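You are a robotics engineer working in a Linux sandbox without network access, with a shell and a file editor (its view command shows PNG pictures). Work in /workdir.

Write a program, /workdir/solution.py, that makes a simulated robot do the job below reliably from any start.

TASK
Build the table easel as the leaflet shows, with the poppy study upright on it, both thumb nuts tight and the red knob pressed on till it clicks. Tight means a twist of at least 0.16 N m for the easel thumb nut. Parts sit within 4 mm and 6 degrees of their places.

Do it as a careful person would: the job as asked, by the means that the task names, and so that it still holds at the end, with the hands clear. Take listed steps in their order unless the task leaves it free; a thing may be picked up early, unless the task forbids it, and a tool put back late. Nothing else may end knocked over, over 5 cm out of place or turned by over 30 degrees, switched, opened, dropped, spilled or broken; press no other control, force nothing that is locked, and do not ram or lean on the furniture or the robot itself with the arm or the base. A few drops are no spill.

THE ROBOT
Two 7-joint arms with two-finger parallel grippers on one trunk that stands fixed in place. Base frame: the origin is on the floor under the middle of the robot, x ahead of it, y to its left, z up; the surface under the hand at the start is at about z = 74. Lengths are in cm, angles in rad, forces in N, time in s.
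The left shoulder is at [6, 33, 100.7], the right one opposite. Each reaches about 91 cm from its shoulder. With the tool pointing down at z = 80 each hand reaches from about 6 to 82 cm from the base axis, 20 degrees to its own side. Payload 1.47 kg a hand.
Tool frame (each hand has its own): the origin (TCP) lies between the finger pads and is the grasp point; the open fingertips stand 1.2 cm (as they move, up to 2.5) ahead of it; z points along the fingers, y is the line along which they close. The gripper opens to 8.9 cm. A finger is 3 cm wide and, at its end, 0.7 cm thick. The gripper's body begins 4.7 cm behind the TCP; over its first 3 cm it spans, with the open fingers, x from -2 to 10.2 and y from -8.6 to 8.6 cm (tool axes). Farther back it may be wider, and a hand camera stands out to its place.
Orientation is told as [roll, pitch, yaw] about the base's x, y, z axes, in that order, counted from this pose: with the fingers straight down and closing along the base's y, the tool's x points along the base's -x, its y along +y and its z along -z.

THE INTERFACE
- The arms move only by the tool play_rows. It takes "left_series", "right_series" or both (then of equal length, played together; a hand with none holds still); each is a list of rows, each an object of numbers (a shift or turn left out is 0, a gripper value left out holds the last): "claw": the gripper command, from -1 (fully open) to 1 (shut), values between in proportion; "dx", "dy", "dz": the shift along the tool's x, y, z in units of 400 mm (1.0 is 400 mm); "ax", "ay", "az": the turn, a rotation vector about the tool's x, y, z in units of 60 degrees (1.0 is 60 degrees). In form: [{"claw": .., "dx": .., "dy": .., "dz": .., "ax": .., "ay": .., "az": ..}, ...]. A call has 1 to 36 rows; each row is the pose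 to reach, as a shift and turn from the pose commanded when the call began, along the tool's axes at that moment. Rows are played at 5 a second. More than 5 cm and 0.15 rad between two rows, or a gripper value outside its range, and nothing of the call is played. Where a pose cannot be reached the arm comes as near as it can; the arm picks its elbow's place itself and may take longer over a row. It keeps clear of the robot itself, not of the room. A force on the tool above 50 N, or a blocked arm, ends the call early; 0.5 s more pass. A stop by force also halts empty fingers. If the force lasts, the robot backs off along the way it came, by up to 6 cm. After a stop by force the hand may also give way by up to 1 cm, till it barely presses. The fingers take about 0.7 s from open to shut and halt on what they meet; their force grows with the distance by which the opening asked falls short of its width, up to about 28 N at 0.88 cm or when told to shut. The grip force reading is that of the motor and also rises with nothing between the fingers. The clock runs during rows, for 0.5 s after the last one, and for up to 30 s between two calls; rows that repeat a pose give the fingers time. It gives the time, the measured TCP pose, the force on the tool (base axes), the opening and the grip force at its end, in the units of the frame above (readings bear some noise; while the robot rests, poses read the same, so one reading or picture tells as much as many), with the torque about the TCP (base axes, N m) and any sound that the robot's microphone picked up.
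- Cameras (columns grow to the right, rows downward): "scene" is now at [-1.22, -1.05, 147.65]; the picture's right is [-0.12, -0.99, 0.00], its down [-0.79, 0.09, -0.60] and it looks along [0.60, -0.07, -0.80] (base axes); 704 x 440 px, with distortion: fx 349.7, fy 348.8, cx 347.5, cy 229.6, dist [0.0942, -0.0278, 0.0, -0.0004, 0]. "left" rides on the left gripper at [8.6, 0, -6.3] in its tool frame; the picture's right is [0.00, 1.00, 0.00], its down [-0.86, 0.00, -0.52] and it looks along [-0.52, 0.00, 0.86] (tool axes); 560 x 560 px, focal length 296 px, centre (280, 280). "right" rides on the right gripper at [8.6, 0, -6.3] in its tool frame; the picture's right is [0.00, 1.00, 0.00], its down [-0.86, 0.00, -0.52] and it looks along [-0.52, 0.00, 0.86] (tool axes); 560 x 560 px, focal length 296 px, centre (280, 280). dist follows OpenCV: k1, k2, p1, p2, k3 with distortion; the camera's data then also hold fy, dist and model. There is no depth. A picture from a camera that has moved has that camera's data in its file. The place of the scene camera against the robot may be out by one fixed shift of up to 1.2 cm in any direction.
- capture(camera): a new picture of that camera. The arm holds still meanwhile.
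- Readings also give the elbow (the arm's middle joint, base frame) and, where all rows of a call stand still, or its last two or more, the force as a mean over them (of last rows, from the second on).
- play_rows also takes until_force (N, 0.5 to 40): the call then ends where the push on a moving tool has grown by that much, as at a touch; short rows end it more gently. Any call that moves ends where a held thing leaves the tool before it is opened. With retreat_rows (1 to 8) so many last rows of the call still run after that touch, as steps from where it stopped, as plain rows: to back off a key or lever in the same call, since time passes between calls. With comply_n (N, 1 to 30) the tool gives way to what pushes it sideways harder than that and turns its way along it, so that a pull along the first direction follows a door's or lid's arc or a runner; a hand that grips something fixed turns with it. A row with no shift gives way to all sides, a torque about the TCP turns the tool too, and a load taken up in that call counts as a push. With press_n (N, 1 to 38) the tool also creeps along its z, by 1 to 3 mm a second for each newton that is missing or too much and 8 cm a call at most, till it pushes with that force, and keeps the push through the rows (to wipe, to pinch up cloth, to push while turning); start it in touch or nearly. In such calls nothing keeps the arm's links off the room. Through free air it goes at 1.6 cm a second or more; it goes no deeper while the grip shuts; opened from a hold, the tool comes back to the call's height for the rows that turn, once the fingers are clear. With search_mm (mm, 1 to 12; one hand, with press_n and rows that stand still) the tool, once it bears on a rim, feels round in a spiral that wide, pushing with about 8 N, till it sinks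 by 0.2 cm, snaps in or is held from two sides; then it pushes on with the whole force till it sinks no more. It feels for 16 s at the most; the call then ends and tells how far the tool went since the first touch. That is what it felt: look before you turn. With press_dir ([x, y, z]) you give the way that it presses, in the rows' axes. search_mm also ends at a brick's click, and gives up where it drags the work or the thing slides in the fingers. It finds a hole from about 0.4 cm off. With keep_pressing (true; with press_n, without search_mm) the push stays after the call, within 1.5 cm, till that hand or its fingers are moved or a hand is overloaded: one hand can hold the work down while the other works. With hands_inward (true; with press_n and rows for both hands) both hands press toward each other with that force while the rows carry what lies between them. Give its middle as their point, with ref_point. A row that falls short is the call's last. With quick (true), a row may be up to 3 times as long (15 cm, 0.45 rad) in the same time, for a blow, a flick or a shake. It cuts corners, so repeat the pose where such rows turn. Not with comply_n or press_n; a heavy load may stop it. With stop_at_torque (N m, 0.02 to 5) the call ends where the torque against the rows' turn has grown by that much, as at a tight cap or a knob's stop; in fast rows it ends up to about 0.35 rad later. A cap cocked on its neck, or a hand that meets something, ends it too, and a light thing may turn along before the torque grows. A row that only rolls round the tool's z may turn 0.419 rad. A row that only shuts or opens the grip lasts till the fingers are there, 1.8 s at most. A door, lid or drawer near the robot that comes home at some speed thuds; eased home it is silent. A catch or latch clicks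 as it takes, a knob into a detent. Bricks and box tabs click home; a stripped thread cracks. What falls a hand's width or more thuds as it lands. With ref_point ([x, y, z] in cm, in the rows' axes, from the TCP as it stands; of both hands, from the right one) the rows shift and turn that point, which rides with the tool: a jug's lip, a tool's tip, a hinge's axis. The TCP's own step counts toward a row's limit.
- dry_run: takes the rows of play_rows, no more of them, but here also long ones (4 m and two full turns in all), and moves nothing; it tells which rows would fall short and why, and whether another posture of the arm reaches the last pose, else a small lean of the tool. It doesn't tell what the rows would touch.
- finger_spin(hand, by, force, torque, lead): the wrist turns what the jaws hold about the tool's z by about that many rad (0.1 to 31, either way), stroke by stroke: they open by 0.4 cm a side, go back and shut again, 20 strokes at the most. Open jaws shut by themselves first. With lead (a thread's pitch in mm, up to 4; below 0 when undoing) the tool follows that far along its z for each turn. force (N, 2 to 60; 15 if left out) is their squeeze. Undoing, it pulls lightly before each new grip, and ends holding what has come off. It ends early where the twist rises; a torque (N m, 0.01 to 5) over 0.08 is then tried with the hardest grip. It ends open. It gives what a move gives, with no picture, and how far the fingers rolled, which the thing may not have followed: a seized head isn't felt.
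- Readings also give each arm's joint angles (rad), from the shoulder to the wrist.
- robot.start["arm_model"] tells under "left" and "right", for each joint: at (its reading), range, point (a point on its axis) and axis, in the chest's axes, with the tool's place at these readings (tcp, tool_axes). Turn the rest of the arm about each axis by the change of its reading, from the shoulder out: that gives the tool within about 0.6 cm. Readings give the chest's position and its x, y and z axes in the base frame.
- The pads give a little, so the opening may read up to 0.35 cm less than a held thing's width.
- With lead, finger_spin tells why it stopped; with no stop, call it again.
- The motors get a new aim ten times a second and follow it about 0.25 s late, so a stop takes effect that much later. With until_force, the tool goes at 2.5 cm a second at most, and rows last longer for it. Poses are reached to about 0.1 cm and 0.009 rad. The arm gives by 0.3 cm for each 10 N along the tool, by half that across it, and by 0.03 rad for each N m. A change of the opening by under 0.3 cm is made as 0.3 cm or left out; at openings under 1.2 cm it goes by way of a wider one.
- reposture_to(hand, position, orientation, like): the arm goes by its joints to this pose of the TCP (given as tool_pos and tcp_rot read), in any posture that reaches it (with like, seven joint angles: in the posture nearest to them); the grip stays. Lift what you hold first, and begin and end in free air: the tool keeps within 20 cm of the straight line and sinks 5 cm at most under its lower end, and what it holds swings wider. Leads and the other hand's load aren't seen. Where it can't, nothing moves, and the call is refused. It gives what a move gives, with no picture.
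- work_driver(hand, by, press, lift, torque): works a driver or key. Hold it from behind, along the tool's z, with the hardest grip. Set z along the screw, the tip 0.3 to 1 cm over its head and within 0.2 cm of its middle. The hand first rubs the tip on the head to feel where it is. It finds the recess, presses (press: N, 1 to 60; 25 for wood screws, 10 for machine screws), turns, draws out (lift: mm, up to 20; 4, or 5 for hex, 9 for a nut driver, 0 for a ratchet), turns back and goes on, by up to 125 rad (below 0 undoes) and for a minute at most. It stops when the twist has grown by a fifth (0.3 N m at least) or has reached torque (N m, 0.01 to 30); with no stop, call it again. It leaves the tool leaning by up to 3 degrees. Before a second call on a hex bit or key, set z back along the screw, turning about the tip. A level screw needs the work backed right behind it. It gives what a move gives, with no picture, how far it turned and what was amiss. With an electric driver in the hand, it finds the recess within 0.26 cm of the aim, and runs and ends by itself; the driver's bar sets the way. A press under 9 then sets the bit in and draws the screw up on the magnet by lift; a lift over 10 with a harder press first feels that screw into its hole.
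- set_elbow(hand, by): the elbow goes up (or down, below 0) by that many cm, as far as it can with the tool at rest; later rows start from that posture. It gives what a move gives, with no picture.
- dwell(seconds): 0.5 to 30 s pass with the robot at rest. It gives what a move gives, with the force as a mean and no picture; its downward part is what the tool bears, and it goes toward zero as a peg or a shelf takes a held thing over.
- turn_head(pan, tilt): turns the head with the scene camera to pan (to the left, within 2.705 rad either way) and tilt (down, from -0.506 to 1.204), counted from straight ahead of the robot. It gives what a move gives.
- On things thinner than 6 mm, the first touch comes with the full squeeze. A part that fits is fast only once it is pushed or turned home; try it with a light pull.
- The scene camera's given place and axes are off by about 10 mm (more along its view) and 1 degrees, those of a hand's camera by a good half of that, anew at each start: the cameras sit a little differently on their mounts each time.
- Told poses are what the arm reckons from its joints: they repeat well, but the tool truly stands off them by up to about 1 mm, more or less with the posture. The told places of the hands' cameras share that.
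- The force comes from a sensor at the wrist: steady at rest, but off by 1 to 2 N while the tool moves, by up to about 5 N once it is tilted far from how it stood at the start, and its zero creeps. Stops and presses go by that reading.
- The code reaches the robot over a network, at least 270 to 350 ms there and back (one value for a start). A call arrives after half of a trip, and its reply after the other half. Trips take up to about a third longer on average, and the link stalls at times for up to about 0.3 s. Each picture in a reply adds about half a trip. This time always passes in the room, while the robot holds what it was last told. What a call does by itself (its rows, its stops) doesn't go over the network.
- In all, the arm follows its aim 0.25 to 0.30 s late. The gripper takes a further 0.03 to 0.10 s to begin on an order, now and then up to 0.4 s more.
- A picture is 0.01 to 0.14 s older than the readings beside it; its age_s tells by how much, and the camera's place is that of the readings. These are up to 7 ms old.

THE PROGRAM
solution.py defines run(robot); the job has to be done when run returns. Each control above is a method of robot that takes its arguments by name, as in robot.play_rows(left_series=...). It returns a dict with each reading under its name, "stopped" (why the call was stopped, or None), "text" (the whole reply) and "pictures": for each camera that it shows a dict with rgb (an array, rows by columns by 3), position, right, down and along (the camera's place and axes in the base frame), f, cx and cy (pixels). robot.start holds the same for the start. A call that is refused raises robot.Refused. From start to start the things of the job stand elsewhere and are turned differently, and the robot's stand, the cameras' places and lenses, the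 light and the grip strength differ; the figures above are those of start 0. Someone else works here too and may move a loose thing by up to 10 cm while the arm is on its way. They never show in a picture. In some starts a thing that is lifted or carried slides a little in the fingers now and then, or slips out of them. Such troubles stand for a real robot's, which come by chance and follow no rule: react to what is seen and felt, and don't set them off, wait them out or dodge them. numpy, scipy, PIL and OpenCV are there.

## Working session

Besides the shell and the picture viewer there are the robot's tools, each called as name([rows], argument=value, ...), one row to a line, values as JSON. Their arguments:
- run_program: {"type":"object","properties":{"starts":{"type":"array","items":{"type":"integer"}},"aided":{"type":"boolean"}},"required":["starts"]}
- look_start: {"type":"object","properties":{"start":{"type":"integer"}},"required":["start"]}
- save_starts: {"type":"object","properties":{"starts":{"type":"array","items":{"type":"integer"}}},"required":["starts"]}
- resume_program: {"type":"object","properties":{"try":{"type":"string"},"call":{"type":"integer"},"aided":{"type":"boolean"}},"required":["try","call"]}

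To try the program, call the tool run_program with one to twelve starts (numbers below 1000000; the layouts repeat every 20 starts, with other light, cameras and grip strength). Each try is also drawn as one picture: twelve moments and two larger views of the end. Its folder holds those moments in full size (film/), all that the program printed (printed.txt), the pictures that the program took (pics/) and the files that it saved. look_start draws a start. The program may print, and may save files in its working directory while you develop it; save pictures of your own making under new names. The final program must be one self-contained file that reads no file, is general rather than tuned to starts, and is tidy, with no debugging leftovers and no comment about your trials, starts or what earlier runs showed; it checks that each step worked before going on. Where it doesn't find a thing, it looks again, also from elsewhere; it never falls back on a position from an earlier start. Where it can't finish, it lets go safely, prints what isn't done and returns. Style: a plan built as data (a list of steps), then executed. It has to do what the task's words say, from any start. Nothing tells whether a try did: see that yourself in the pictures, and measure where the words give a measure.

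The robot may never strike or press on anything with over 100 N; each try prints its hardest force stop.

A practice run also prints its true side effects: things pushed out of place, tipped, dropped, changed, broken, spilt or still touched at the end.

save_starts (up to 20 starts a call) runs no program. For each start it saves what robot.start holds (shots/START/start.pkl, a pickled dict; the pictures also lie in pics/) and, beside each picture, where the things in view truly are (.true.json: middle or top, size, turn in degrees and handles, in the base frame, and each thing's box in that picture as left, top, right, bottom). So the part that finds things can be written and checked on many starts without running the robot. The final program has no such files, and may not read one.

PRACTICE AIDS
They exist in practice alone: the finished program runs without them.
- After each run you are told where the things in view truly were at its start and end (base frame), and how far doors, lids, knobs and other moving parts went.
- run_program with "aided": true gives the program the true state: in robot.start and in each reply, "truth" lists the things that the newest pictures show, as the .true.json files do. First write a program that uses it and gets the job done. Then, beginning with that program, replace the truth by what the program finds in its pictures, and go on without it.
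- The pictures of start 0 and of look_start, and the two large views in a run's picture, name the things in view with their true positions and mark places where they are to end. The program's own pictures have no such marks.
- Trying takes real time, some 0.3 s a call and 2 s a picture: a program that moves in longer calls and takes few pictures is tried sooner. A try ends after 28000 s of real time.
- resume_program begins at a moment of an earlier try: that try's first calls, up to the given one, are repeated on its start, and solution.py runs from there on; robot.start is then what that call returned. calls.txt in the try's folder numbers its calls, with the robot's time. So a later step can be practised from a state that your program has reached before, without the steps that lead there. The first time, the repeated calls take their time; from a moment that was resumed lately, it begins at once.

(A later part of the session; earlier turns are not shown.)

```bash
cd /workdir; grep -n "slipped" runs/015*/dbg.txt runs/016_start35/dbg.txt | cut -c1-150 | head; grep -n "missed" runs/016_start35/dbg.txt | head -2; ls runs/015*/state_* runs/016_start33/ | head -30; tail -3 runs/016_start33/dbg.txt | cut -c1-200
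```

```text
runs/015_start9/dbg.txt:393: 675 1372.3 TROUBLE the beaker slipped out of the fingers
455: 248  377.8 missed
464: 254  390.6 missed
runs/015_start9/state_left_thumb_nut.pkl
runs/015_start9/state_left_washer.pkl
runs/015_start9/state_poppy_study.pkl
runs/015_start9/state_red_knob.pkl
runs/015_start9/state_right_thumb_nut.pkl
runs/015_start9/state_right_washer.pkl
runs/015_start9/state_top_clamp.pkl
runs/015_start9/state_water_pot.pkl

runs/016_start33/:
calls.txt
dbg.txt
film
film.png
log.pkl
pics
printed.txt
solution.py
    raise Trouble("not found: " + ", ".join(t.kind.name for t in scene.things if not t.guess))
<run_path>.Trouble: not found: stand, study
```

```bash
cd /workdir; cat > x5.py <<'E'
from x1 import *
import rp
ims=[]
def go(run,state,name,caps,anyhow=True):
    r=Replay(run); b=r.state(state); views=[r.view(c) for c in caps(r)]
    th=b.scene.every(name)[0]; th.guess=None
    t0=time.time(); out=[]
    rp.LOG=lambda *a: out.append(a) if a[0]=='     ' else None
    ok=b.scene.find(th,views,anyhow); print(run,name,ok,round(time.time()-t0,1),len(out),th.level)
    for o in sorted(out,key=lambda o:-o[6]-.6*o[5])[:3]: print('  ',[np.round(x,2).tolist() if not isinstance(x,(str,bool)) else x for x in o[1:]])
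    if ok:
        ims.extend(overlay(b,th,views,name)[:3]); p=b.picks(th,b.wishes(th.kind)); print('   picks',[(s.arm.side,th.kind.grips.index(s.grip),round(s.cost,1)) for s in p[:4]])
go('016_start32','stock','ledge',lambda r:r.captures(26)[:5])
go('015_start9','water_pot','beaker',lambda r:r.captures(675)[:5])
go('016_start35','left_pin','ledge',lambda r:r.captures(240)[:6])
tile(ims,'v/s.png',1700)
r=Replay('016_start33'); b=r.b; sc=b.scene; rp.LOG=lambda *a:None
views=[r.view(c) for c in r.captures()[:8]]; print(sc.calibrate(views)); sc.chart_table(views); t0=time.time(); sc.take_stock(views,False); print([t.kind.name for t in sc.things if not t.guess],time.time()-t0)
E
python3 x5.py
```

```text
016_start32 ledge True 5.9 48 False
   ['ledge', [46.25, 18.46, 75.45], [-0.01, -0.41, -0.91], False, 0.65, 0.7, 0.5, 1004]
   ['ledge', [45.41, 19.01, 75.79], [0.01, -0.96, 0.29], False, 0.69, 0.66, 0.5, 972]
   ['ledge', [46.28, 18.46, 75.51], [-0.0, -0.41, -0.91], False, 0.65, 0.66, 0.5, 1002]
   picks [('left', 33, np.float64(6.0)), ('left', 32, np.float64(6.3))]Traceback (most recent call last):
  File "/workdir/x5.py", line 14, in <module>
    go('015_start9','water_pot','beaker',lambda r:r.captures(675)[:5])
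    ~~^^^^^^^^^^^^^^^^^^^^^^^^^^^^^^^^^^^^^^^^^^^^^^^^^^^^^^^^^^^^^^^^
  File "/workdir/x5.py", line 5, in go
    r=Replay(run); b=r.state(state); views=[r.view(c) for c in caps(r)]
  File "/workdir/rp.py", line 12, in __init__
    s.b=Builder(s)
        ~~~~~~~^^^
  File "all.py", line 2173, in __init__
    super().__init__(robot, Scene())
    ~~~~~~~~~~~~~~~~^^^^^^^^^^^^^^^^
  File "all.py", line 1526, in __init__
    self.arms = [Arm(robot, "left"), Arm(robot, "right")]
                 ~~~^^^^^^^^^^^^^^^
  File "all.py", line 743, in __init__
    told = robot.start["pictures"][side]
           ~~~~~~~~~~~~~~~~~~~~~~~^^^^^^
KeyError: 'left'
```

View /workdir/v/s.png

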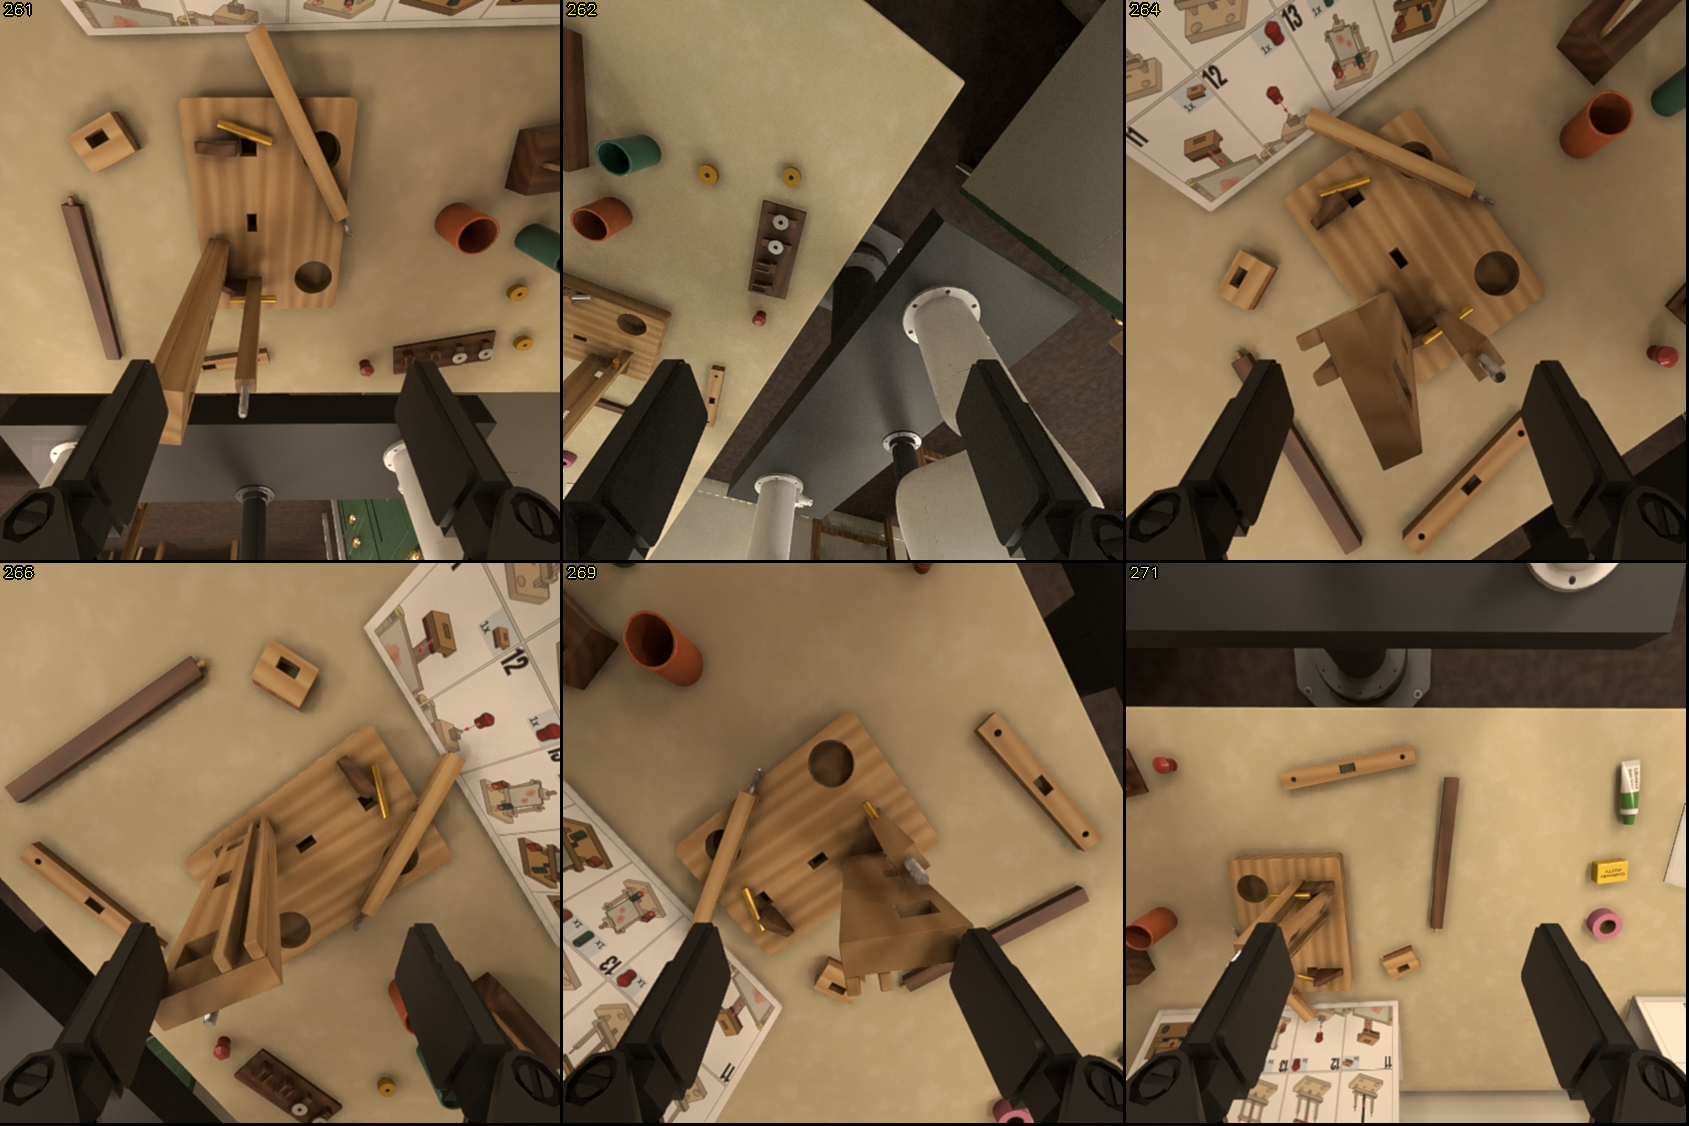

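```bash
cd /workdir; python3 - <<'E'
from ed import *
sub('/workdir/rp.py',"        s.b=Builder(s)","""        if 'left' not in s.start.get('pictures',{}): s.start['pictures']={k:dict(position=[0,0,0],right=X,down=Y,along=Z) for k in('left','right')}
        s.b=Builder(s)""")
E
python3 x5.py 2>&1 | tail -22
```

```text
016_start32 ledge True 7.0 48 False
   ['ledge', [46.25, 18.46, 75.45], [-0.01, -0.41, -0.91], False, 0.65, 0.7, 0.5, 1004]
   ['ledge', [45.41, 19.01, 75.79], [0.01, -0.96, 0.29], False, 0.69, 0.66, 0.5, 972]
   ['ledge', [46.28, 18.46, 75.51], [-0.0, -0.41, -0.91], False, 0.65, 0.66, 0.5, 1002]
   picks [('left', 33, np.float64(6.0)), ('left', 32, np.float64(6.3))]
015_start9 beaker False 2.1 39 True
   ['beaker', [45.43, -0.5, 76.28], [0.71, -0.7, 0.11], False, 0.45, 0.55, 0.5, 30]
   ['beaker', [45.41, -0.49, 76.17], [0.72, -0.68, 0.15], False, 0.45, 0.53, 0.5, 34]
   ['beaker', [47.29, 0.18, 75.63], [0.38, -0.92, -0.03], False, 0.46, 0.48, 0.5, 17]
016_start35 ledge True 6.9 48 False
   ['ledge', [55.78, 36.08, 77.32], [0.01, -1.0, -0.07], False, 0.66, 0.63, 0.5, 1180]
   ['ledge', [57.07, 38.34, 77.99], [0.04, -1.0, -0.06], False, 0.7, 0.55, 0.5, 1112]
   ['ledge', [54.05, 33.14, 77.48], [-0.14, 0.99, -0.06], False, 0.69, 0.55, 0.5, 1693]
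   picks [('left', 38, np.float64(6.0)), ('left', 39, np.float64(6.3)), ('left', 41, np.float64(6.3))]
True
[] 5.7223801612854
```

View /workdir/v/s.png

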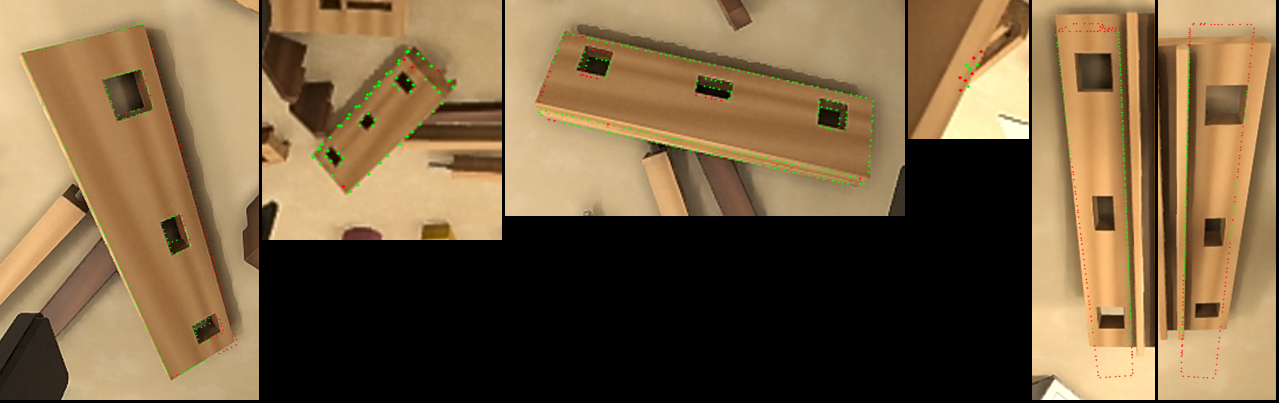

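```bash
cd /workdir; python3 - <<'E'
from rp import *
r=Replay('015_start9'); caps=r.captures(675)[:8]; print(caps)
tile([cv2.resize(cv2.imread(r.L[c][3]['file']),None,fx=.7,fy=.7,interpolation=cv2.INTER_AREA) for c in caps],'v/s.png',1600,caps)
E
sed -n 385,396p runs/015_start9/dbg.txt | cut -c1-170
```

```text
[678, 679, 681, 683, 685, 688, 690, 692]
 669 1362.4    right reposture_to None force [-0.4 -0.2  0.8] opening 8.880
 670 1362.4 measured [[beaker [100] 1.000]] #58
 670 1362.4 off by [0.109 0.001]
 671 1365.4    right play_rows None force [-0.5 -0.7  0.7] opening 4.990
 672 1368.3    right play_rows None force [-0.5 -0.6  1.1] opening 4.990
 673 1368.3 still there 182 0.907 #59
 674 1370.4    right play_rows None force [-0.4 -0.8  1.4] opening 3.600
 675 1372.3    right play_rows stopped in row 4 (right hand): the held thing left the tool; the commanded pose is now the measured one force [-0.5 -0.5  0.7] opening 0.00
 675 1372.3 TROUBLE the beaker slipped out of the fingers
 676 1373.8    right play_rows None force [-0.4 -0.4  0.7] opening 0.000
 677 1375.6    right play_rows None force [-0.4 -0.4  0.7] opening 8.880
 679 1375.6       beaker [ 49.5 -34.8] 0 0.462 0.278 0.500
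```

View /workdir/v/s.png

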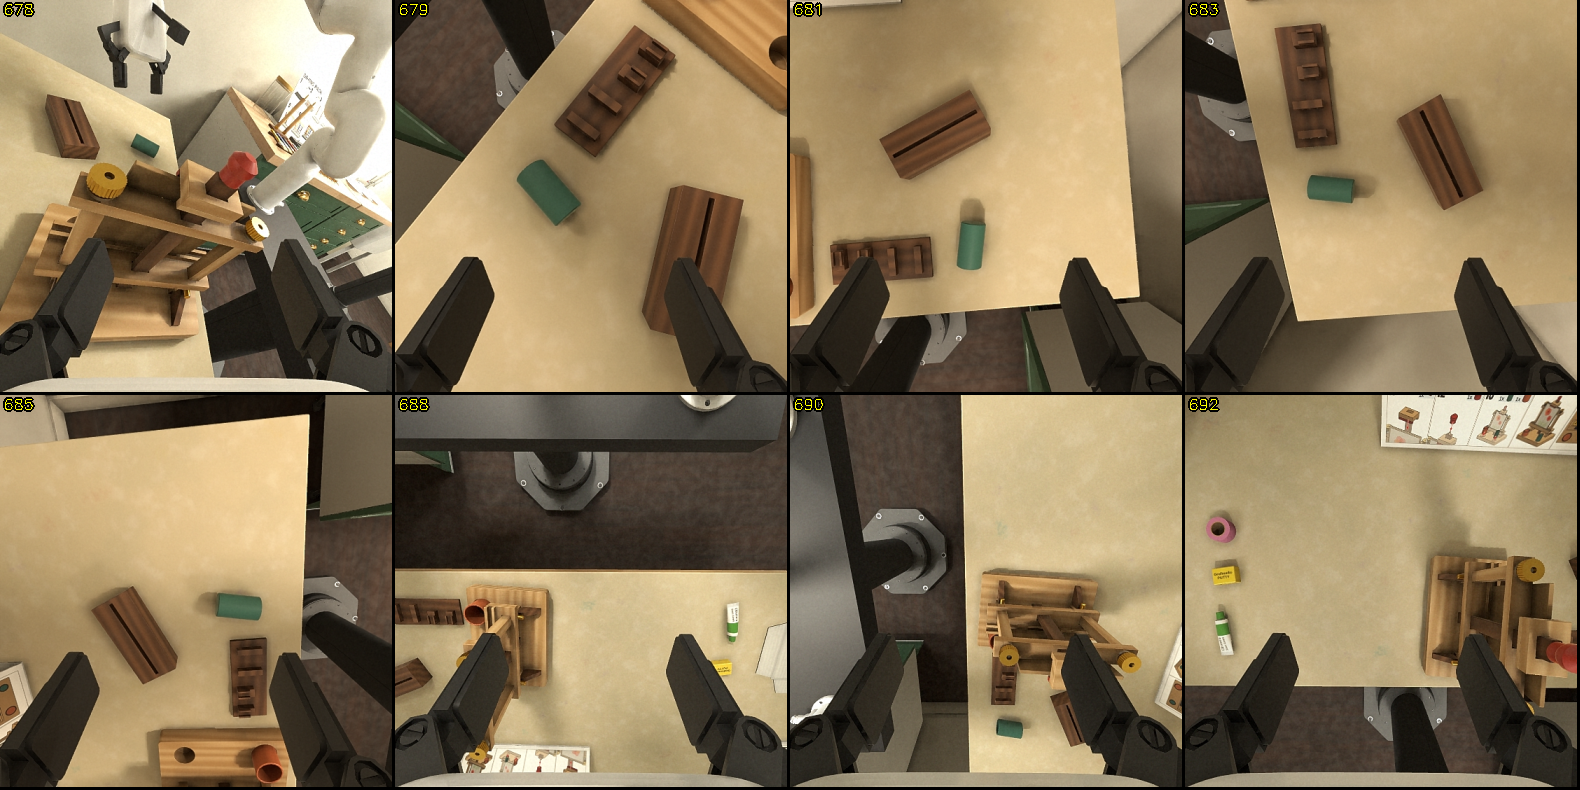

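```bash
cd /workdir; python3 - <<'E'
from ed import *
sub('/workdir/rp.py',"        s.b=Builder(s)","""        s.b=Builder(s)
        for a in s.b.arms:
            if gap(a.mount.T,CAMERA)[0]>5: a.mount.T=a.mount.nominal=a.mount.home=CAMERA""")
E
sed -i "s/^go('016/#&/; /^r=Replay/,\$d" x5.py; python3 x5.py 2>&1 | tail
```

```text
015_start9 beaker True 1.9 18 False
   ['beaker', [50.46, -35.41, 75.96], [1.0, 0.07, 0.0], False, 0.85, 0.89, 0.5, 250]
   ['beaker', [50.46, -35.41, 75.96], [0.99, 0.12, -0.0], False, 0.85, 0.89, 0.5, 250]
   ['beaker', [50.46, -35.41, 75.97], [-0.9, 0.44, 0.0], False, 0.75, 0.93, 0.5, 225]
   picks [('left', 2, np.float64(1.1)), ('left', 5, np.float64(1.2)), ('left', 5, np.float64(1.2)), ('left', 4, np.float64(1.3))]
```

```bash
cd /workdir; cat > fdrop.py <<'E'
"""fake planner: each kind is dropped in each way of lying just before its step"""
from fake import *
import copy
def trial(n,only):
    r=Fake(load(n)); b=r.b=FB(r); b.robot=r; sc=b.scene; sc.measure=lambda views,things,*a,**k:[[] for t in things]; sc.confirms=lambda *a:True
    M,th,sc.bare,sc.top,sc.near_edge=pickle.load(open(f'v/scene{n}.pkl','rb'))
    for t,(name,T) in zip(sc.things,th): t.set(T)
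    rnd=np.random.default_rng(n); seen=set()
    for step in PLAN:
        kind=KINDS[step.kind]
        if step.kind not in seen and step.kind not in('base','study') and (not only or step.kind in only):
            seen.add(step.kind)
            for k,rest in enumerate(kind.rests):
                if k==0 and step.kind not in('pin','washer'): continue
                saved=[(t.carrier,t.guess and copy.copy(t.guess),t.offset,t.seat,t.level,t.exit) for t in sc.things],dict(b.built),dict(r.state)
                th=[t for t in sc.loose() if t.kind is kind][0]
                spots=[T for T in b.spots(th,Boxes()) if T[2,3]<75.6+3 and not any(np.allclose(T,s) for s in sc.slots(kind))]; T=spots[rnd.integers(min(len(spots),400))]@inv(kind.rests[0])
                th.set(T@turn(Z,rnd.uniform(0,6.3))@rest,level=False); t0=time.time(); s0=r.t; ev=[]
                ho=b.hand_over; b.hand_over=lambda a:(ev.append('handover'),ho(a))
                try: b.do(step); res='ok'
                except Impasse as e: res=str(e)
                del b.hand_over
                print(n,step.kind,k,th.T[:2,3].round(),res,ev,'t',round(r.t-s0),'cpu',round(time.time()-t0),flush=True)
                for t,s in zip(sc.things,saved[0]): t.carrier,t.guess,t.offset,t.seat,t.level,t.exit=s
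                b.built=saved[1]; r.state=saved[2]
                for a in b.arms: a.read(r.state); a.aim=a.tool; a.load=None; a.engaged=False
        b.do(step)
        if step.kind in('pin','study','knob') and not only:
            for a in b.arms: b.inspect(a,b.built[step.name])
    b.stand_down()
VERB[0]=sys.argv.count('-v'); trial(int(sys.argv[1]),[a for a in sys.argv[2:] if a!='-v'])
E
(python3 fdrop.py 3 > /tmp/a.txt 2>&1 & python3 fdrop.py 5 > /tmp/b.txt 2>&1; wait); cut -c1-170 /tmp/a.txt /tmp/b.txt
```

```text
3 upright 1 [62. -8.] ok [] t 39 cpu 0
3 brace 1 [54. 22.] the brace can be neither set down nor handed over ['handover', 'handover', 'handover', 'handover', 'handover'] t 25 cpu 2
3 brace 2 [53. 29.] the brace can be neither set down nor handed over ['handover', 'handover', 'handover', 'handover', 'handover'] t 24 cpu 2
3 brace 3 [62. -5.] ok [] t 64 cpu 1
3 pin 0 [62. -8.] ok [] t 63 cpu 1
3 ledge 1 [36. 21.] the ledge can be neither set down nor handed over ['handover', 'handover', 'handover', 'handover', 'handover'] t 30 cpu 3
3 ledge 2 [55. 25.] the ledge can be neither set down nor handed over ['handover', 'handover', 'handover', 'handover', 'handover'] t 24 cpu 3
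3 ledge 3 [48. 29.] the ledge can be neither set down nor handed over ['handover', 'handover', 'handover', 'handover', 'handover'] t 24 cpu 3
3 mast 1 [43. 12.] the mast can be neither set down nor handed over ['handover', 'handover', 'handover', 'handover', 'handover'] t 25 cpu 7
3 rail 1 [52. 21.] the rail can be neither set down nor handed over ['handover', 'handover', 'handover', 'handover', 'handover'] t 28 cpu 7
3 washer 0 [62. -8.] ok [] t 35 cpu 1
3 nut 1 [ 66. -21.] no hand can get at the nut [] t 3 cpu 0
3 clamp 1 [58. 18.] the clamp can be neither set down nor handed over ['handover', 'handover', 'handover', 'handover', 'handover'] t 22 cpu 5
3 clamp 2 [54. -9.] ok [] t 72 cpu 1
3 clamp 3 [54. -9.] ok [] t 73 cpu 1
3 clamp 4 [54. -9.] ok [] t 33 cpu 1
3 clamp 5 [54. -9.] ok [] t 61 cpu 1
3 knob 1 [54. -8.] ok [] t 73 cpu 2
3 pot 1 [ 47. -15.] ok [] t 40 cpu 1
3 pot 2 [ 29. -32.] the pot can be neither set down nor handed over ['handover', 'handover', 'handover', 'handover', 'handover'] t 27 cpu 6
3 beaker 1 [ 61. -15.] ok [] t 41 cpu 1
3 beaker 2 [46. 27.] the beaker can be neither set down nor handed over ['handover', 'handover', 'handover', 'handover', 'handover'] t 22 cpu 6
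5 upright 1 [62. -3.] ok [] t 36 cpu 0
5 brace 1 [45. 28.] the brace can be neither set down nor handed over ['handover', 'handover', 'handover', 'handover', 'handover'] t 25 cpu 2
5 brace 2 [54. 17.] the brace can be neither set down nor handed over ['handover', 'handover', 'handover', 'handover', 'handover'] t 22 cpu 2
5 brace 3 [62. -0.] ok [] t 70 cpu 1
5 pin 0 [62. -3.] ok [] t 66 cpu 1
5 ledge 1 [ 62. -45.] the ledge can be neither set down nor handed over ['handover', 'handover', 'handover', 'handover', 'handover'] t 23 cpu 3
5 ledge 2 [42. 32.] the ledge can be neither set down nor handed over ['handover', 'handover', 'handover', 'handover', 'handover'] t 30 cpu 4
5 ledge 3 [ 69. -43.] the ledge can be neither set down nor handed over ['handover', 'handover', 'handover', 'handover', 'handover'] t 23 cpu 3
5 mast 1 [36. 15.] the mast can be neither set down nor handed over ['handover', 'handover', 'handover', 'handover', 'handover'] t 21 cpu 3
5 rail 1 [47. 21.] the rail can be neither set down nor handed over ['handover', 'handover', 'handover', 'handover', 'handover'] t 27 cpu 7
5 washer 0 [62. -3.] ok [] t 34 cpu 1
5 nut 1 [38. -8.] the nut can be neither set down nor handed over ['handover', 'handover', 'handover', 'handover', 'handover'] t 30 cpu 1
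5 clamp 1 [59. 36.] the clamp can be neither set down nor handed over ['handover', 'handover', 'handover', 'handover', 'handover'] t 22 cpu 6
5 clamp 2 [61. 36.] no hand can get at the clamp [] t 3 cpu 0
5 clamp 3 [54. -3.] ok [] t 72 cpu 1
5 clamp 4 [54. -3.] ok [] t 70 cpu 1
5 clamp 5 [54. -3.] ok [] t 68 cpu 1
5 knob 1 [36. 39.] no hand can get at the knob [] t 3 cpu 0
5 pot 1 [ 63. -32.] no hand can get at the pot [] t 3 cpu 0
5 pot 2 [ 74. -39.] the pot can be neither set down nor handed over ['handover', 'handover', 'handover', 'handover', 'handover'] t 23 cpu 6
5 beaker 1 [ 60. -10.] ok [] t 40 cpu 1
5 beaker 2 [32. 39.] the beaker can be neither set down nor handed over ['handover', 'handover', 'handover', 'handover', 'handover'] t 30 cpu 7
```

```bash
cd /workdir; cat > x4.py <<'E'
from fake import *
for name,kind in KINDS.items():
    out={}
    for i,g0 in enumerate(kind.grips):
        if g0.cost<SPARE: continue
        holder=hand_boxes(g0.width+2*g0.play).at(along(SAME,-Z,(0,3))); best=-9
        for grip,spin in itertools.product(kind.grips,kind.turns):
            if grip.cost>=SPARE: continue
            rel=inv(g0.T)@spin@grip.T
            best=max(best,hand_boxes(grip.width+2*grip.play).at(rel@along(SAME,-Z,(0,3,7))).clearance(holder).min())
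        out[i]=round(float(best),1)
    print(name,out)
E
python3 x4.py; python3 - <<'E'
import re
s=open('/workdir/fdrop.py').read().replace("VERB[0]=sys.argv.count('-v')","VERB[0]=2*sys.argv.count('-v')"); open('/workdir/fdrop.py','w').write(s)
E
python3 fdrop.py 3 rail -v 2>&1 | grep -A12 -m1 "grasp rail" | cut -c1-150
```

```text
base {}
leaflet {}
tray {}
stand {}
study {}
ledge {2: -5.8, 3: -4.6, 4: -6.4, 5: -5.8, 6: -6.4, 7: -2.4, 8: -8.4, 9: -4.4, 10: -4.4, 11: -8.4, 12: -4.4, 13: -4.4, 14: -5.8, 15: -6.4, 16: -2.4, 17: -5.8, 18: -4.6, 19: -6.4, 20: -5.5, 21: -5.5, 22: -6.7, 23: -6.7, 24: -5.5, 25: -5.5, 26: 3.0, 27: 3.0, 28: 3.0, 29: 3.0, 30: 3.0, 31: 3.0, 32: 3.0, 33: 3.0, 34: 1.9, 35: 1.9, 36: 1.9, 37: 1.9, 38: 1.5, 39: 1.5, 40: 1.5, 41: 1.5}
rail {6: 3.0, 7: 3.0, 8: 1.1, 9: 2.6, 10: 1.1, 11: 3.0}
upright {9: 3.0, 10: 3.0, 11: 3.0, 12: 3.0, 13: -0.2, 14: 1.0, 15: -0.2, 16: -0.2, 17: 1.7, 18: 1.2, 19: 1.7, 20: 2.2, 21: 2.8, 22: 3.0, 23: 3.0, 24: 2.0, 25: -0.5, 26: 0.0, 27: -0.5, 28: -0.6, 29: 1.7, 30: 1.2, 31: 1.7, 32: 2.2}
mast {6: 3.0, 7: 3.0, 8: 3.0, 9: 3.0, 10: 0.1, 11: 1.1, 12: 0.1, 13: 0.1, 14: 2.3, 15: 2.0, 16: 2.3, 17: 2.7, 18: 2.7, 19: 2.9, 20: 1.4, 21: 1.4}
clamp {9: -4.0, 10: -2.2, 11: -0.6, 15: -4.0, 16: -2.2, 17: -0.6, 18: -3.8, 19: -2.2, 20: -0.9, 21: -3.8, 22: -2.2, 23: -0.9, 24: 1.7, 25: 1.7, 26: 1.7, 27: 1.7, 28: 1.7, 29: 1.7, 30: 1.7, 31: 1.7, 32: 1.7, 33: 1.7, 34: 1.7, 35: 1.7}
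brace {4: -4.9, 5: -3.0, 6: -0.6, 7: -0.6, 8: -3.0, 9: -6.4, 10: -5.2, 11: -5.1, 12: -2.3, 13: -2.1, 14: -2.3, 15: -2.1}
pot {7: 1.6, 8: 1.9, 9: 1.9}
beaker {7: 1.2, 8: 1.6, 9: 1.6}
knob {1: -4.8, 2: -5.3, 3: -3.4, 4: -5.3, 5: -2.3}
nut {1: 0.6, 2: 0.5, 3: 0.4, 4: 0.3, 5: 0.3}
washer {}
pin {3: 2.1, 4: 2.1}
    350 grasp rail right 9 6.12 [53.73, 18.09, 76.94]
    355    left reposture_to None force [0.0, 0.0, 0.0] opening 8.9
    357    right reposture_to None force [0.0, 0.0, 0.0] opening 8.9
    359    right reposture_to None force [0.0, 0.0, 0.0] opening 8.9
    359 off by (np.float64(0.0), np.float64(0.0))
    361    right play_rows None force [0.0, 0.0, 0.0] opening 2.6
    365    right play_rows None force [0.0, 0.0, 0.0] opening 2.6
    366    right play_rows None force [0.0, 0.0, 0.0] opening 1.2
    368    right play_rows None force [0.0, 0.0, 0.0] opening 1.2
    368 in hand [0.0, 0.0, 0.0, 0.0, 0.0, 0.0]
    368 TROUBLE the rail can be neither set down nor handed over
    370    right play_rows None force [0.0, 0.0, 0.0] opening 1.2
    370 TROUBLE the rail can be neither set down nor handed over
```

```bash
cd /workdir; python3 - <<'E'
from ed import *
sub('i_handle.py','''        for k, stance in sorted(options''','''        LOG("hand over options", np.isfinite(costs).sum(), len(options))
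        for k, stance in sorted(options''')
E
python3 fdrop.py 3 rail -v 2>&1 | grep -m3 "hand over" | cut -c1-150
```

```text
    368 hand over options 108 203
    370 hand over options 98 215
    373 hand over options 100 214
```

```bash
cd /workdir; python3 - <<'E'
from ed import *
between('i_handle.py','    def hand_over(','    def set_aside','''    def hand_over(self, arm):
        """Passes the load to the other hand, in the air and in a grip fit for building."""
        thing, taker, obstacles = arm.load, self.other(arm), self.obstacles(arm)
        holder = hand_boxes(arm.opening + 2 * arm.grip.play).at(along(SAME, -Z, (0, 3)))
        parts = [pose((40, 0, 116), R) @ pose(-thing.kind.middle)
                 for R in Rotation.from_quat(self.random.normal(size=(80, 4))).as_matrix()]
        tools, options = parts @ inv(thing.local), []
        q, costs = self.postures(arm, tools, obstacles)
        costs[arm.hand().gaps(tools, obstacles + self.trunk) < 3] = np.inf
        for grip, (tag, spin) in itertools.product(thing.kind.grips, enumerate(thing.kind.turns)):
            sweep = hand_boxes(grip.width + 2 * grip.play).at(spin @ along(grip.T, -grip.T[:3, 2], (0, 3, 7)))
            if grip.cost < SPARE and len(options) < 300 and not sweep.at(thing.local).touch(holder, 0.3):
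                goals = parts @ spin @ grip.T
                hovers = goals @ shift(0, 0, -7)
                postures, total = self.postures(taker, hovers, obstacles)
                total += costs + grip.cost
                total[sweep.gaps(parts, obstacles + self.trunk) < 2] = np.inf
                options += [(k, Stance(taker, grip, goals[k], hovers[k], postures[k], total[k], tag))
                            for k in np.flatnonzero(total < np.inf)]
        for k, stance in sorted(options, key=lambda option: option[1].cost):
            if not stance.sweep().touch(arm.linkage.links(q[k][None]), 2.5):
                LOG("hand over", thing.kind.name)
                self.travel(arm, tools[k], q[k])
                arm.engaged = True
                if not self.grasp(thing, stance):
                    break
                return self.let_go(arm)
        raise Trouble(f"the {thing.kind.name} can be neither set down nor handed over")

''')
sub('/workdir/fdrop.py',"ev.append('handover')","ev.append('H')")
E
(python3 fdrop.py 3 > /tmp/a.txt 2>&1 & python3 fdrop.py 5 > /tmp/b.txt 2>&1; wait); grep -hv " ok \[\]" /tmp/a.txt /tmp/b.txt | cut -c1-170
```

```text
3 brace 1 [54. 22.] the brace can be neither set down nor handed over ['H', 'H', 'H', 'H', 'H'] t 25 cpu 2
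3 brace 2 [43. 25.] the brace can be neither set down nor handed over ['H', 'H', 'H', 'H', 'H'] t 25 cpu 2
3 ledge 1 [54. -9.] ok ['H'] t 92 cpu 2
3 ledge 2 [54. -9.] ok ['H'] t 93 cpu 2
3 ledge 3 [54. -9.] ok ['H'] t 91 cpu 2
3 mast 1 [49. -4.] the right arm cannot make way ['H'] t 39 cpu 4
3 rail 1 [54. -8.] ok ['H'] t 95 cpu 3
3 clamp 1 [54. -9.] ok ['H'] t 88 cpu 2
3 pot 2 [ 47. -15.] ok ['H'] t 85 cpu 2
3 beaker 2 [ 61. -15.] ok ['H'] t 77 cpu 2
5 brace 1 [45. 28.] the brace can be neither set down nor handed over ['H', 'H', 'H', 'H', 'H'] t 25 cpu 2
5 brace 2 [52. 41.] the brace can be neither set down nor handed over ['H', 'H', 'H', 'H', 'H'] t 28 cpu 2
5 ledge 1 [54. -3.] ok ['H'] t 94 cpu 3
5 ledge 2 [54. -3.] ok ['H'] t 88 cpu 3
5 ledge 3 [54. -3.] ok ['H'] t 97 cpu 2
5 mast 1 [54. -2.] ok ['H'] t 107 cpu 3
5 rail 1 [54. -2.] ok ['H'] t 94 cpu 3
5 nut 1 [74. 17.] the nut can be neither set down nor handed over ['H', 'H', 'H', 'H', 'H'] t 23 cpu 1
5 clamp 1 [54. -3.] ok ['H'] t 87 cpu 2
5 clamp 2 [56. 35.] no hand can get at the clamp [] t 3 cpu 0
5 pot 2 [46. -8.] ok ['H'] t 86 cpu 2
5 beaker 1 [ 44. -24.] no hand can get at the beaker [] t 3 cpu 0
5 beaker 2 [ 60. -10.] ok ['H'] t 94 cpu 2
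```

```bash
cd /workdir; python3 - <<'E'
from ed import *
between('f_parts.py','def slanted(','@dataclass(eq=False)\nclass Kind','''def slanted(point, side, width):
    """Grips from between a side and the top, to set up a part that lies with that side up."""
    return (grips([point], -side, (Z,), width, {-0.6: SPARE})
            + grips([point], -side, (-Z,), width, {0.98: SPARE}))


''')
sub('f_parts.py','slanted((0.6, 0, 1.2), X, 4.0) + slanted((-0.6, 0, 1.2), -X, 4.0)','slanted((-0.35, 0, 1.45), X, 4.0) + slanted((0.35, 0, 1.45), -X, 4.0)')
sub('f_parts.py','slanted((0.15, 0, 0.9), X, 2.2)','slanted((-0.75, 0, 1.3), X, 2.2)')
sub('f_parts.py','slanted((-0.05, 0, 0.85), X, 2.35)','slanted((-1.0, 0, 1.2), X, 2.35)')
sub('i_handle.py','''        LOG("hand over options", np.isfinite(costs).sum(), len(options))\n''','',0) if 'hand over options' in open('src/i_handle.py').read() else None
E
(python3 fdrop.py 3 brace nut knob > /tmp/a.txt 2>&1 & python3 fdrop.py 5 brace nut knob > /tmp/b.txt 2>&1; wait); cat /tmp/a.txt /tmp/b.txt | cut -c1-170
cat > x6.py <<'E'
from rp import *
import rp
r=Replay('016_start25'); b=r.state('right_pin'); caps=r.captures(0,pickle.load(open(r.d+'/state_right_pin.pkl','rb'))['call'])[-2:]
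views=[r.view(c) for c in caps]; b.look=lambda *a:views; b.inspect=lambda *a:[]
rp.LOG=lambda *a: print(*a[:1],*[np.round(x,2) for x in a[2:] if not isinstance(x,str)]) if a[0]=='seated' else None
for step in PLAN[1:7]:
    th=b.built.get(step.name) or [t for t in b.scene.loose() if t.kind.name==step.kind][0]
    th.set(step.seat,b.scene.base,step.seat); print(step.name,b.examine(step,th),th.guess is None,th.level)
E
python3 x6.py
```

```text
3 brace 1 [62. -5.] ok [] t 64 cpu 1
3 brace 2 [52. 27.] ok [] t 64 cpu 1
3 brace 3 [62. -5.] ok [] t 62 cpu 1
3 nut 1 [62. -8.] ok [] t 214 cpu 1
3 knob 1 [70. 38.] no hand can get at the knob [] t 3 cpu 0
5 brace 1 [62. -0.] ok [] t 68 cpu 1
5 brace 2 [58. 20.] no hand can get at the brace [] t 3 cpu 0
5 brace 3 [62. -0.] ok [] t 76 cpu 1
5 nut 1 [62. -3.] ok [] t 208 cpu 1
5 knob 1 [ 74. -40.] no hand can get at the knob [] t 3 cpu 0Traceback (most recent call last):
    return bound(*args, **kwds)
numpy._core._exceptions._UFuncOutputCastingError: Cannot cast ufunc 'multiply' output from dtype('float64') to dtype('bool') with casting rule 'same_kind'

During handling of the above exception, another exception occurred:

Traceback (most recent call last):
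  File "/workdir/x6.py", line 8, in <module>
    th.set(step.seat,b.scene.base,step.seat); print(step.name,b.examine(step,th),th.guess is None,th.level)
                                                              ~~~~~~~~~^^^^^^^^^
  File "all.py", line 2543, in examine
    LOG("seated", step.name, to_twist(inv(step.seat) @ thing.local), "share", share, marked(seen), home)
    ~~~^^^^^^^^^^^^^^^^^^^^^^^^^^^^^^^^^^^^^^^^^^^^^^^^^^^^^^^^^^^^^^^^^^^^^^^^^^^^^^^^^^^^^^^^^^^^^^^^^
  File "/workdir/x6.py", line 5, in <lambda>
    rp.LOG=lambda *a: print(*a[:1],*[np.round(x,2) for x in a[2:] if not isinstance(x,str)]) if a[0]=='seated' else None
                                     ~~~~~~~~^^^^^
numpy._core._exceptions._UFuncOutputCastingError: Cannot cast ufunc 'multiply' output from dtype('float64') to dtype('bool') with casting rule 'same_kind'
```

```bash
cd /workdir && ls && wc -l src/*.py && cat mk.py && cat devrun.py && cat st.py && cat x6.py
```

```text
all.py
ba0.py
cal006.pkl
cal12L.npy
cal12left.npy
cal12right.npy
d1.py
d2.py
d3.py
d4.py
d5.py
dev.py
devrun.py
e1.py
e2.py
ed.py
fake.py
fdrop.py
fk.sh
geo.py
ih.py
k1.py
kin0.py
lg.sh
lib0.py
logger.py
mk.py
montage.py
mx.py
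p1.py
pics
q1.py
q2.py
rp.py
runs
sh.py
shots
solution.py
src
src_016
st.py
start0
t0.py
t1.py
t2.py
t3.py
t4.py
t5.py
t6.py
t7.py
t8.py
v
x1.py
x2.py
x3.py
x4.py
x5.py
x6.py
zm.py
   186 src/a_math.py
   135 src/b_shapes.py
    30 src/c_hand.py
   272 src/d_vision.py
   226 src/e_arm.py
   267 src/f_parts.py
   379 src/g_scene.py
   245 src/h_motion.py
   295 src/i_handle.py
   573 src/j_build.py
  2608 total
"""mk.py [until] [resume state]: writes the development solution.py"""
import sys, dev
until=sys.argv[1] if len(sys.argv)>1 else ''; res=sys.argv[2] if len(sys.argv)>2 else ''
extra=open(sys.argv[3]).read() if len(sys.argv)>3 else ''
open('/workdir/solution.py','w').write(dev.source()+open('logger.py').read()+open('devrun.py').read()+f'UNTIL={until!r}\nRESUME={res and "/workdir/"+res!r}\n'+extra)
# development harness, appended to the sources by mk.py
import pickle, time, traceback, os
_F = open("dbg.txt", "w"); _ROBOT = [None]; _N = [0]
def _fmt(x):
    if isinstance(x, np.ndarray): return np.array2string(x, precision=3, suppress_small=True, max_line_width=300).replace("\n", "")
    if isinstance(x, (float, np.floating)): return f"{x:.3f}"
    if isinstance(x, (tuple, list)): return "[" + " ".join(map(_fmt, x)) + "]"
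    return str(x)
def LOG(*a):
    r = _ROBOT[0]; _F.write(f"{r.n:4d} {r.t:6.1f} " + " ".join(map(_fmt, a)) + "\n"); _F.flush()
def SHOW(views, sightings):
    _N[0] += 1
    out = []
    for v in views:
        out.append((v.call, [(s.linearise([])[0].astype('f4'), s.miss.astype('f4'), s.trust.astype('f4')) for s in sightings if s.view is v and len(s)]))
    with open("show.pkl", "ab") as f: pickle.dump((_N[0], out), f)
    return f"#{_N[0]}"
_capture = Arm.capture
def _cap(self, other):
    if _ROBOT[0].t > 2700: raise Impasse("dev time limit")
    v = _capture(self, other); v.call = _ROBOT[0].n; return v
Arm.capture = _cap
def save_state(b, name):
    sc = b.scene; ref = lambda c: None if c is None else ('base' if c is sc.base else c.side)
    st = dict(things=[(ref(t.carrier), None if t.guess is None else (t.guess.T, t.guess.nominal), t.offset, t.seat) for t in sc.things],
              top=sc.top, bare=sc.bare, edge=sc.near_edge, site=b.site, built={k: sc.things.index(t) for k, t in b.built.items()},
              mounts=[a.mount.T for a in b.arms], model={**{k: _START[k] for k in ("arm_model", "chest position", "chest axes")}},
              pos=[_ROBOT[0].last[s + "_tool_pos"] for s in ("left", "right")], call=_ROBOT[0].n)
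    pickle.dump(st, open(f"state_{name.replace(' ', '_')}.pkl", "wb")); LOG("STATE", name)
def load_state(b, st):
    sc = b.scene
    for t, (c, g, o, seat) in zip(sc.things, st["things"]):
        t.carrier = sc.base if c == 'base' else None; t.offset = o; t.seat = seat
        if g is not None: t.guess = Guess(g[1]); t.guess.T = g[0]
    sc.top, sc.bare, sc.near_edge, b.site = st["top"], st["bare"], st["edge"], st["site"]
    b.built = {k: sc.things[i] for k, i in st["built"].items()}
    for a, T in zip(b.arms, st["mounts"]): a.mount.T = T if abs(T[:3, 3]).max() > 5 else CAMERA @ T
def run(robot):
    global _START
    robot = _ROBOT[0] = Logged(robot); st = None
    if RESUME:
        st = pickle.load(open(RESUME, "rb")); robot.start = {**st["model"], **robot.start}; robot.n = st["call"]
        robot.start["pictures"] = {s: dict(position=[0, 0, 0], right=X, down=Y, along=Z) for s in ("left", "right")}
    _START = robot.start
    b = Builder(robot); done = None
    try:
        if st: load_state(b, st)
        else: b.take_stock(); save_state(b, "stock")
        for step in PLAN:
            if step.name in b.built: continue
            LOG("==== STEP", step.name)
            b.do(step); done = step.name; save_state(b, step.name)
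            if step.name == UNTIL: break
    except (Trouble, Impasse) as e:
        LOG("GAVE UP", traceback.format_exc()); print("trouble:", e)
    except Exception as e:
        LOG("CRASH", traceback.format_exc()); print("crash:", repr(e))
    if not UNTIL:
        try: b.stand_down()
        except Exception as e: LOG("CRASH", traceback.format_exc()); print("crash:", repr(e))
    print("done up to", done, "t", robot.t, "wall", round(time.time() - robot.t0))
"""st.py batch step-pattern: one line per run and step"""
import sys,re,glob
for d in sorted(glob.glob(f'runs/{sys.argv[1]}_*')):
    cur=None; out={}
    for l in open(d+'/dbg.txt'):
        w=l.split()
        if len(w)<3 or not w[0].isdigit(): continue
        t=' '.join(w[2:])
        if t.startswith('==== STEP'): cur=t[10:]; out[cur]=[]; n=0; continue
        if cur is None: continue
        o=out[cur]
        if t.startswith('grasp'): o.append(f'G:{w[3][:3]}{w[4][0]}{w[5]}')
        elif t.startswith('line up'): n+=1
        elif t.startswith('pushed'): o.append((f'L{n} ' if n else '')+f'p{float(w[3]):.2f}/{float(w[5]):.2f}'); n=0
        elif t.startswith('felt'): o.append('F'+re.sub(r'\s+',' ',t[5:t.index(']')+1]))
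        elif t.startswith('left ') and len(w)==4: o.append(f'left{float(w[3]):.2f}')
        elif t.startswith('TROUBLE the') or t.startswith('TROUBLE no'): o.append('!!'+t[8:38])
        elif t.startswith('missed'): o.append('MISS')
        elif t.startswith('bounds') and w[3]!='1': o.append('b'+w[3])
        elif t.startswith('seated'): o.append('S'+' '.join(f'{float(x):.2f}' for x in re.findall(r'-?\d+\.\d*(?:e-?\d+)?',t)))
    for k,o in out.items():
        if re.search(sys.argv[2],k): print(d.split('start')[1],k[:7],' '.join(o)[:int(sys.argv[3]) if len(sys.argv)>3 else 230])
from rp import *
import rp
r=Replay('016_start25'); b=r.state('right_pin'); caps=r.captures(0,pickle.load(open(r.d+'/state_right_pin.pkl','rb'))['call'])[-2:]
views=[r.view(c) for c in caps]; b.look=lambda *a:views; b.inspect=lambda *a:[]
rp.LOG=lambda *a: print(*a[:1],*[np.round(x,2) for x in a[2:] if not isinstance(x,str)]) if a[0]=='seated' else None
for step in PLAN[1:7]:
    th=b.built.get(step.name) or [t for t in b.scene.loose() if t.kind.name==step.kind][0]
    th.set(step.seat,b.scene.base,step.seat); print(step.name,b.examine(step,th),th.guess is None,th.level)
```

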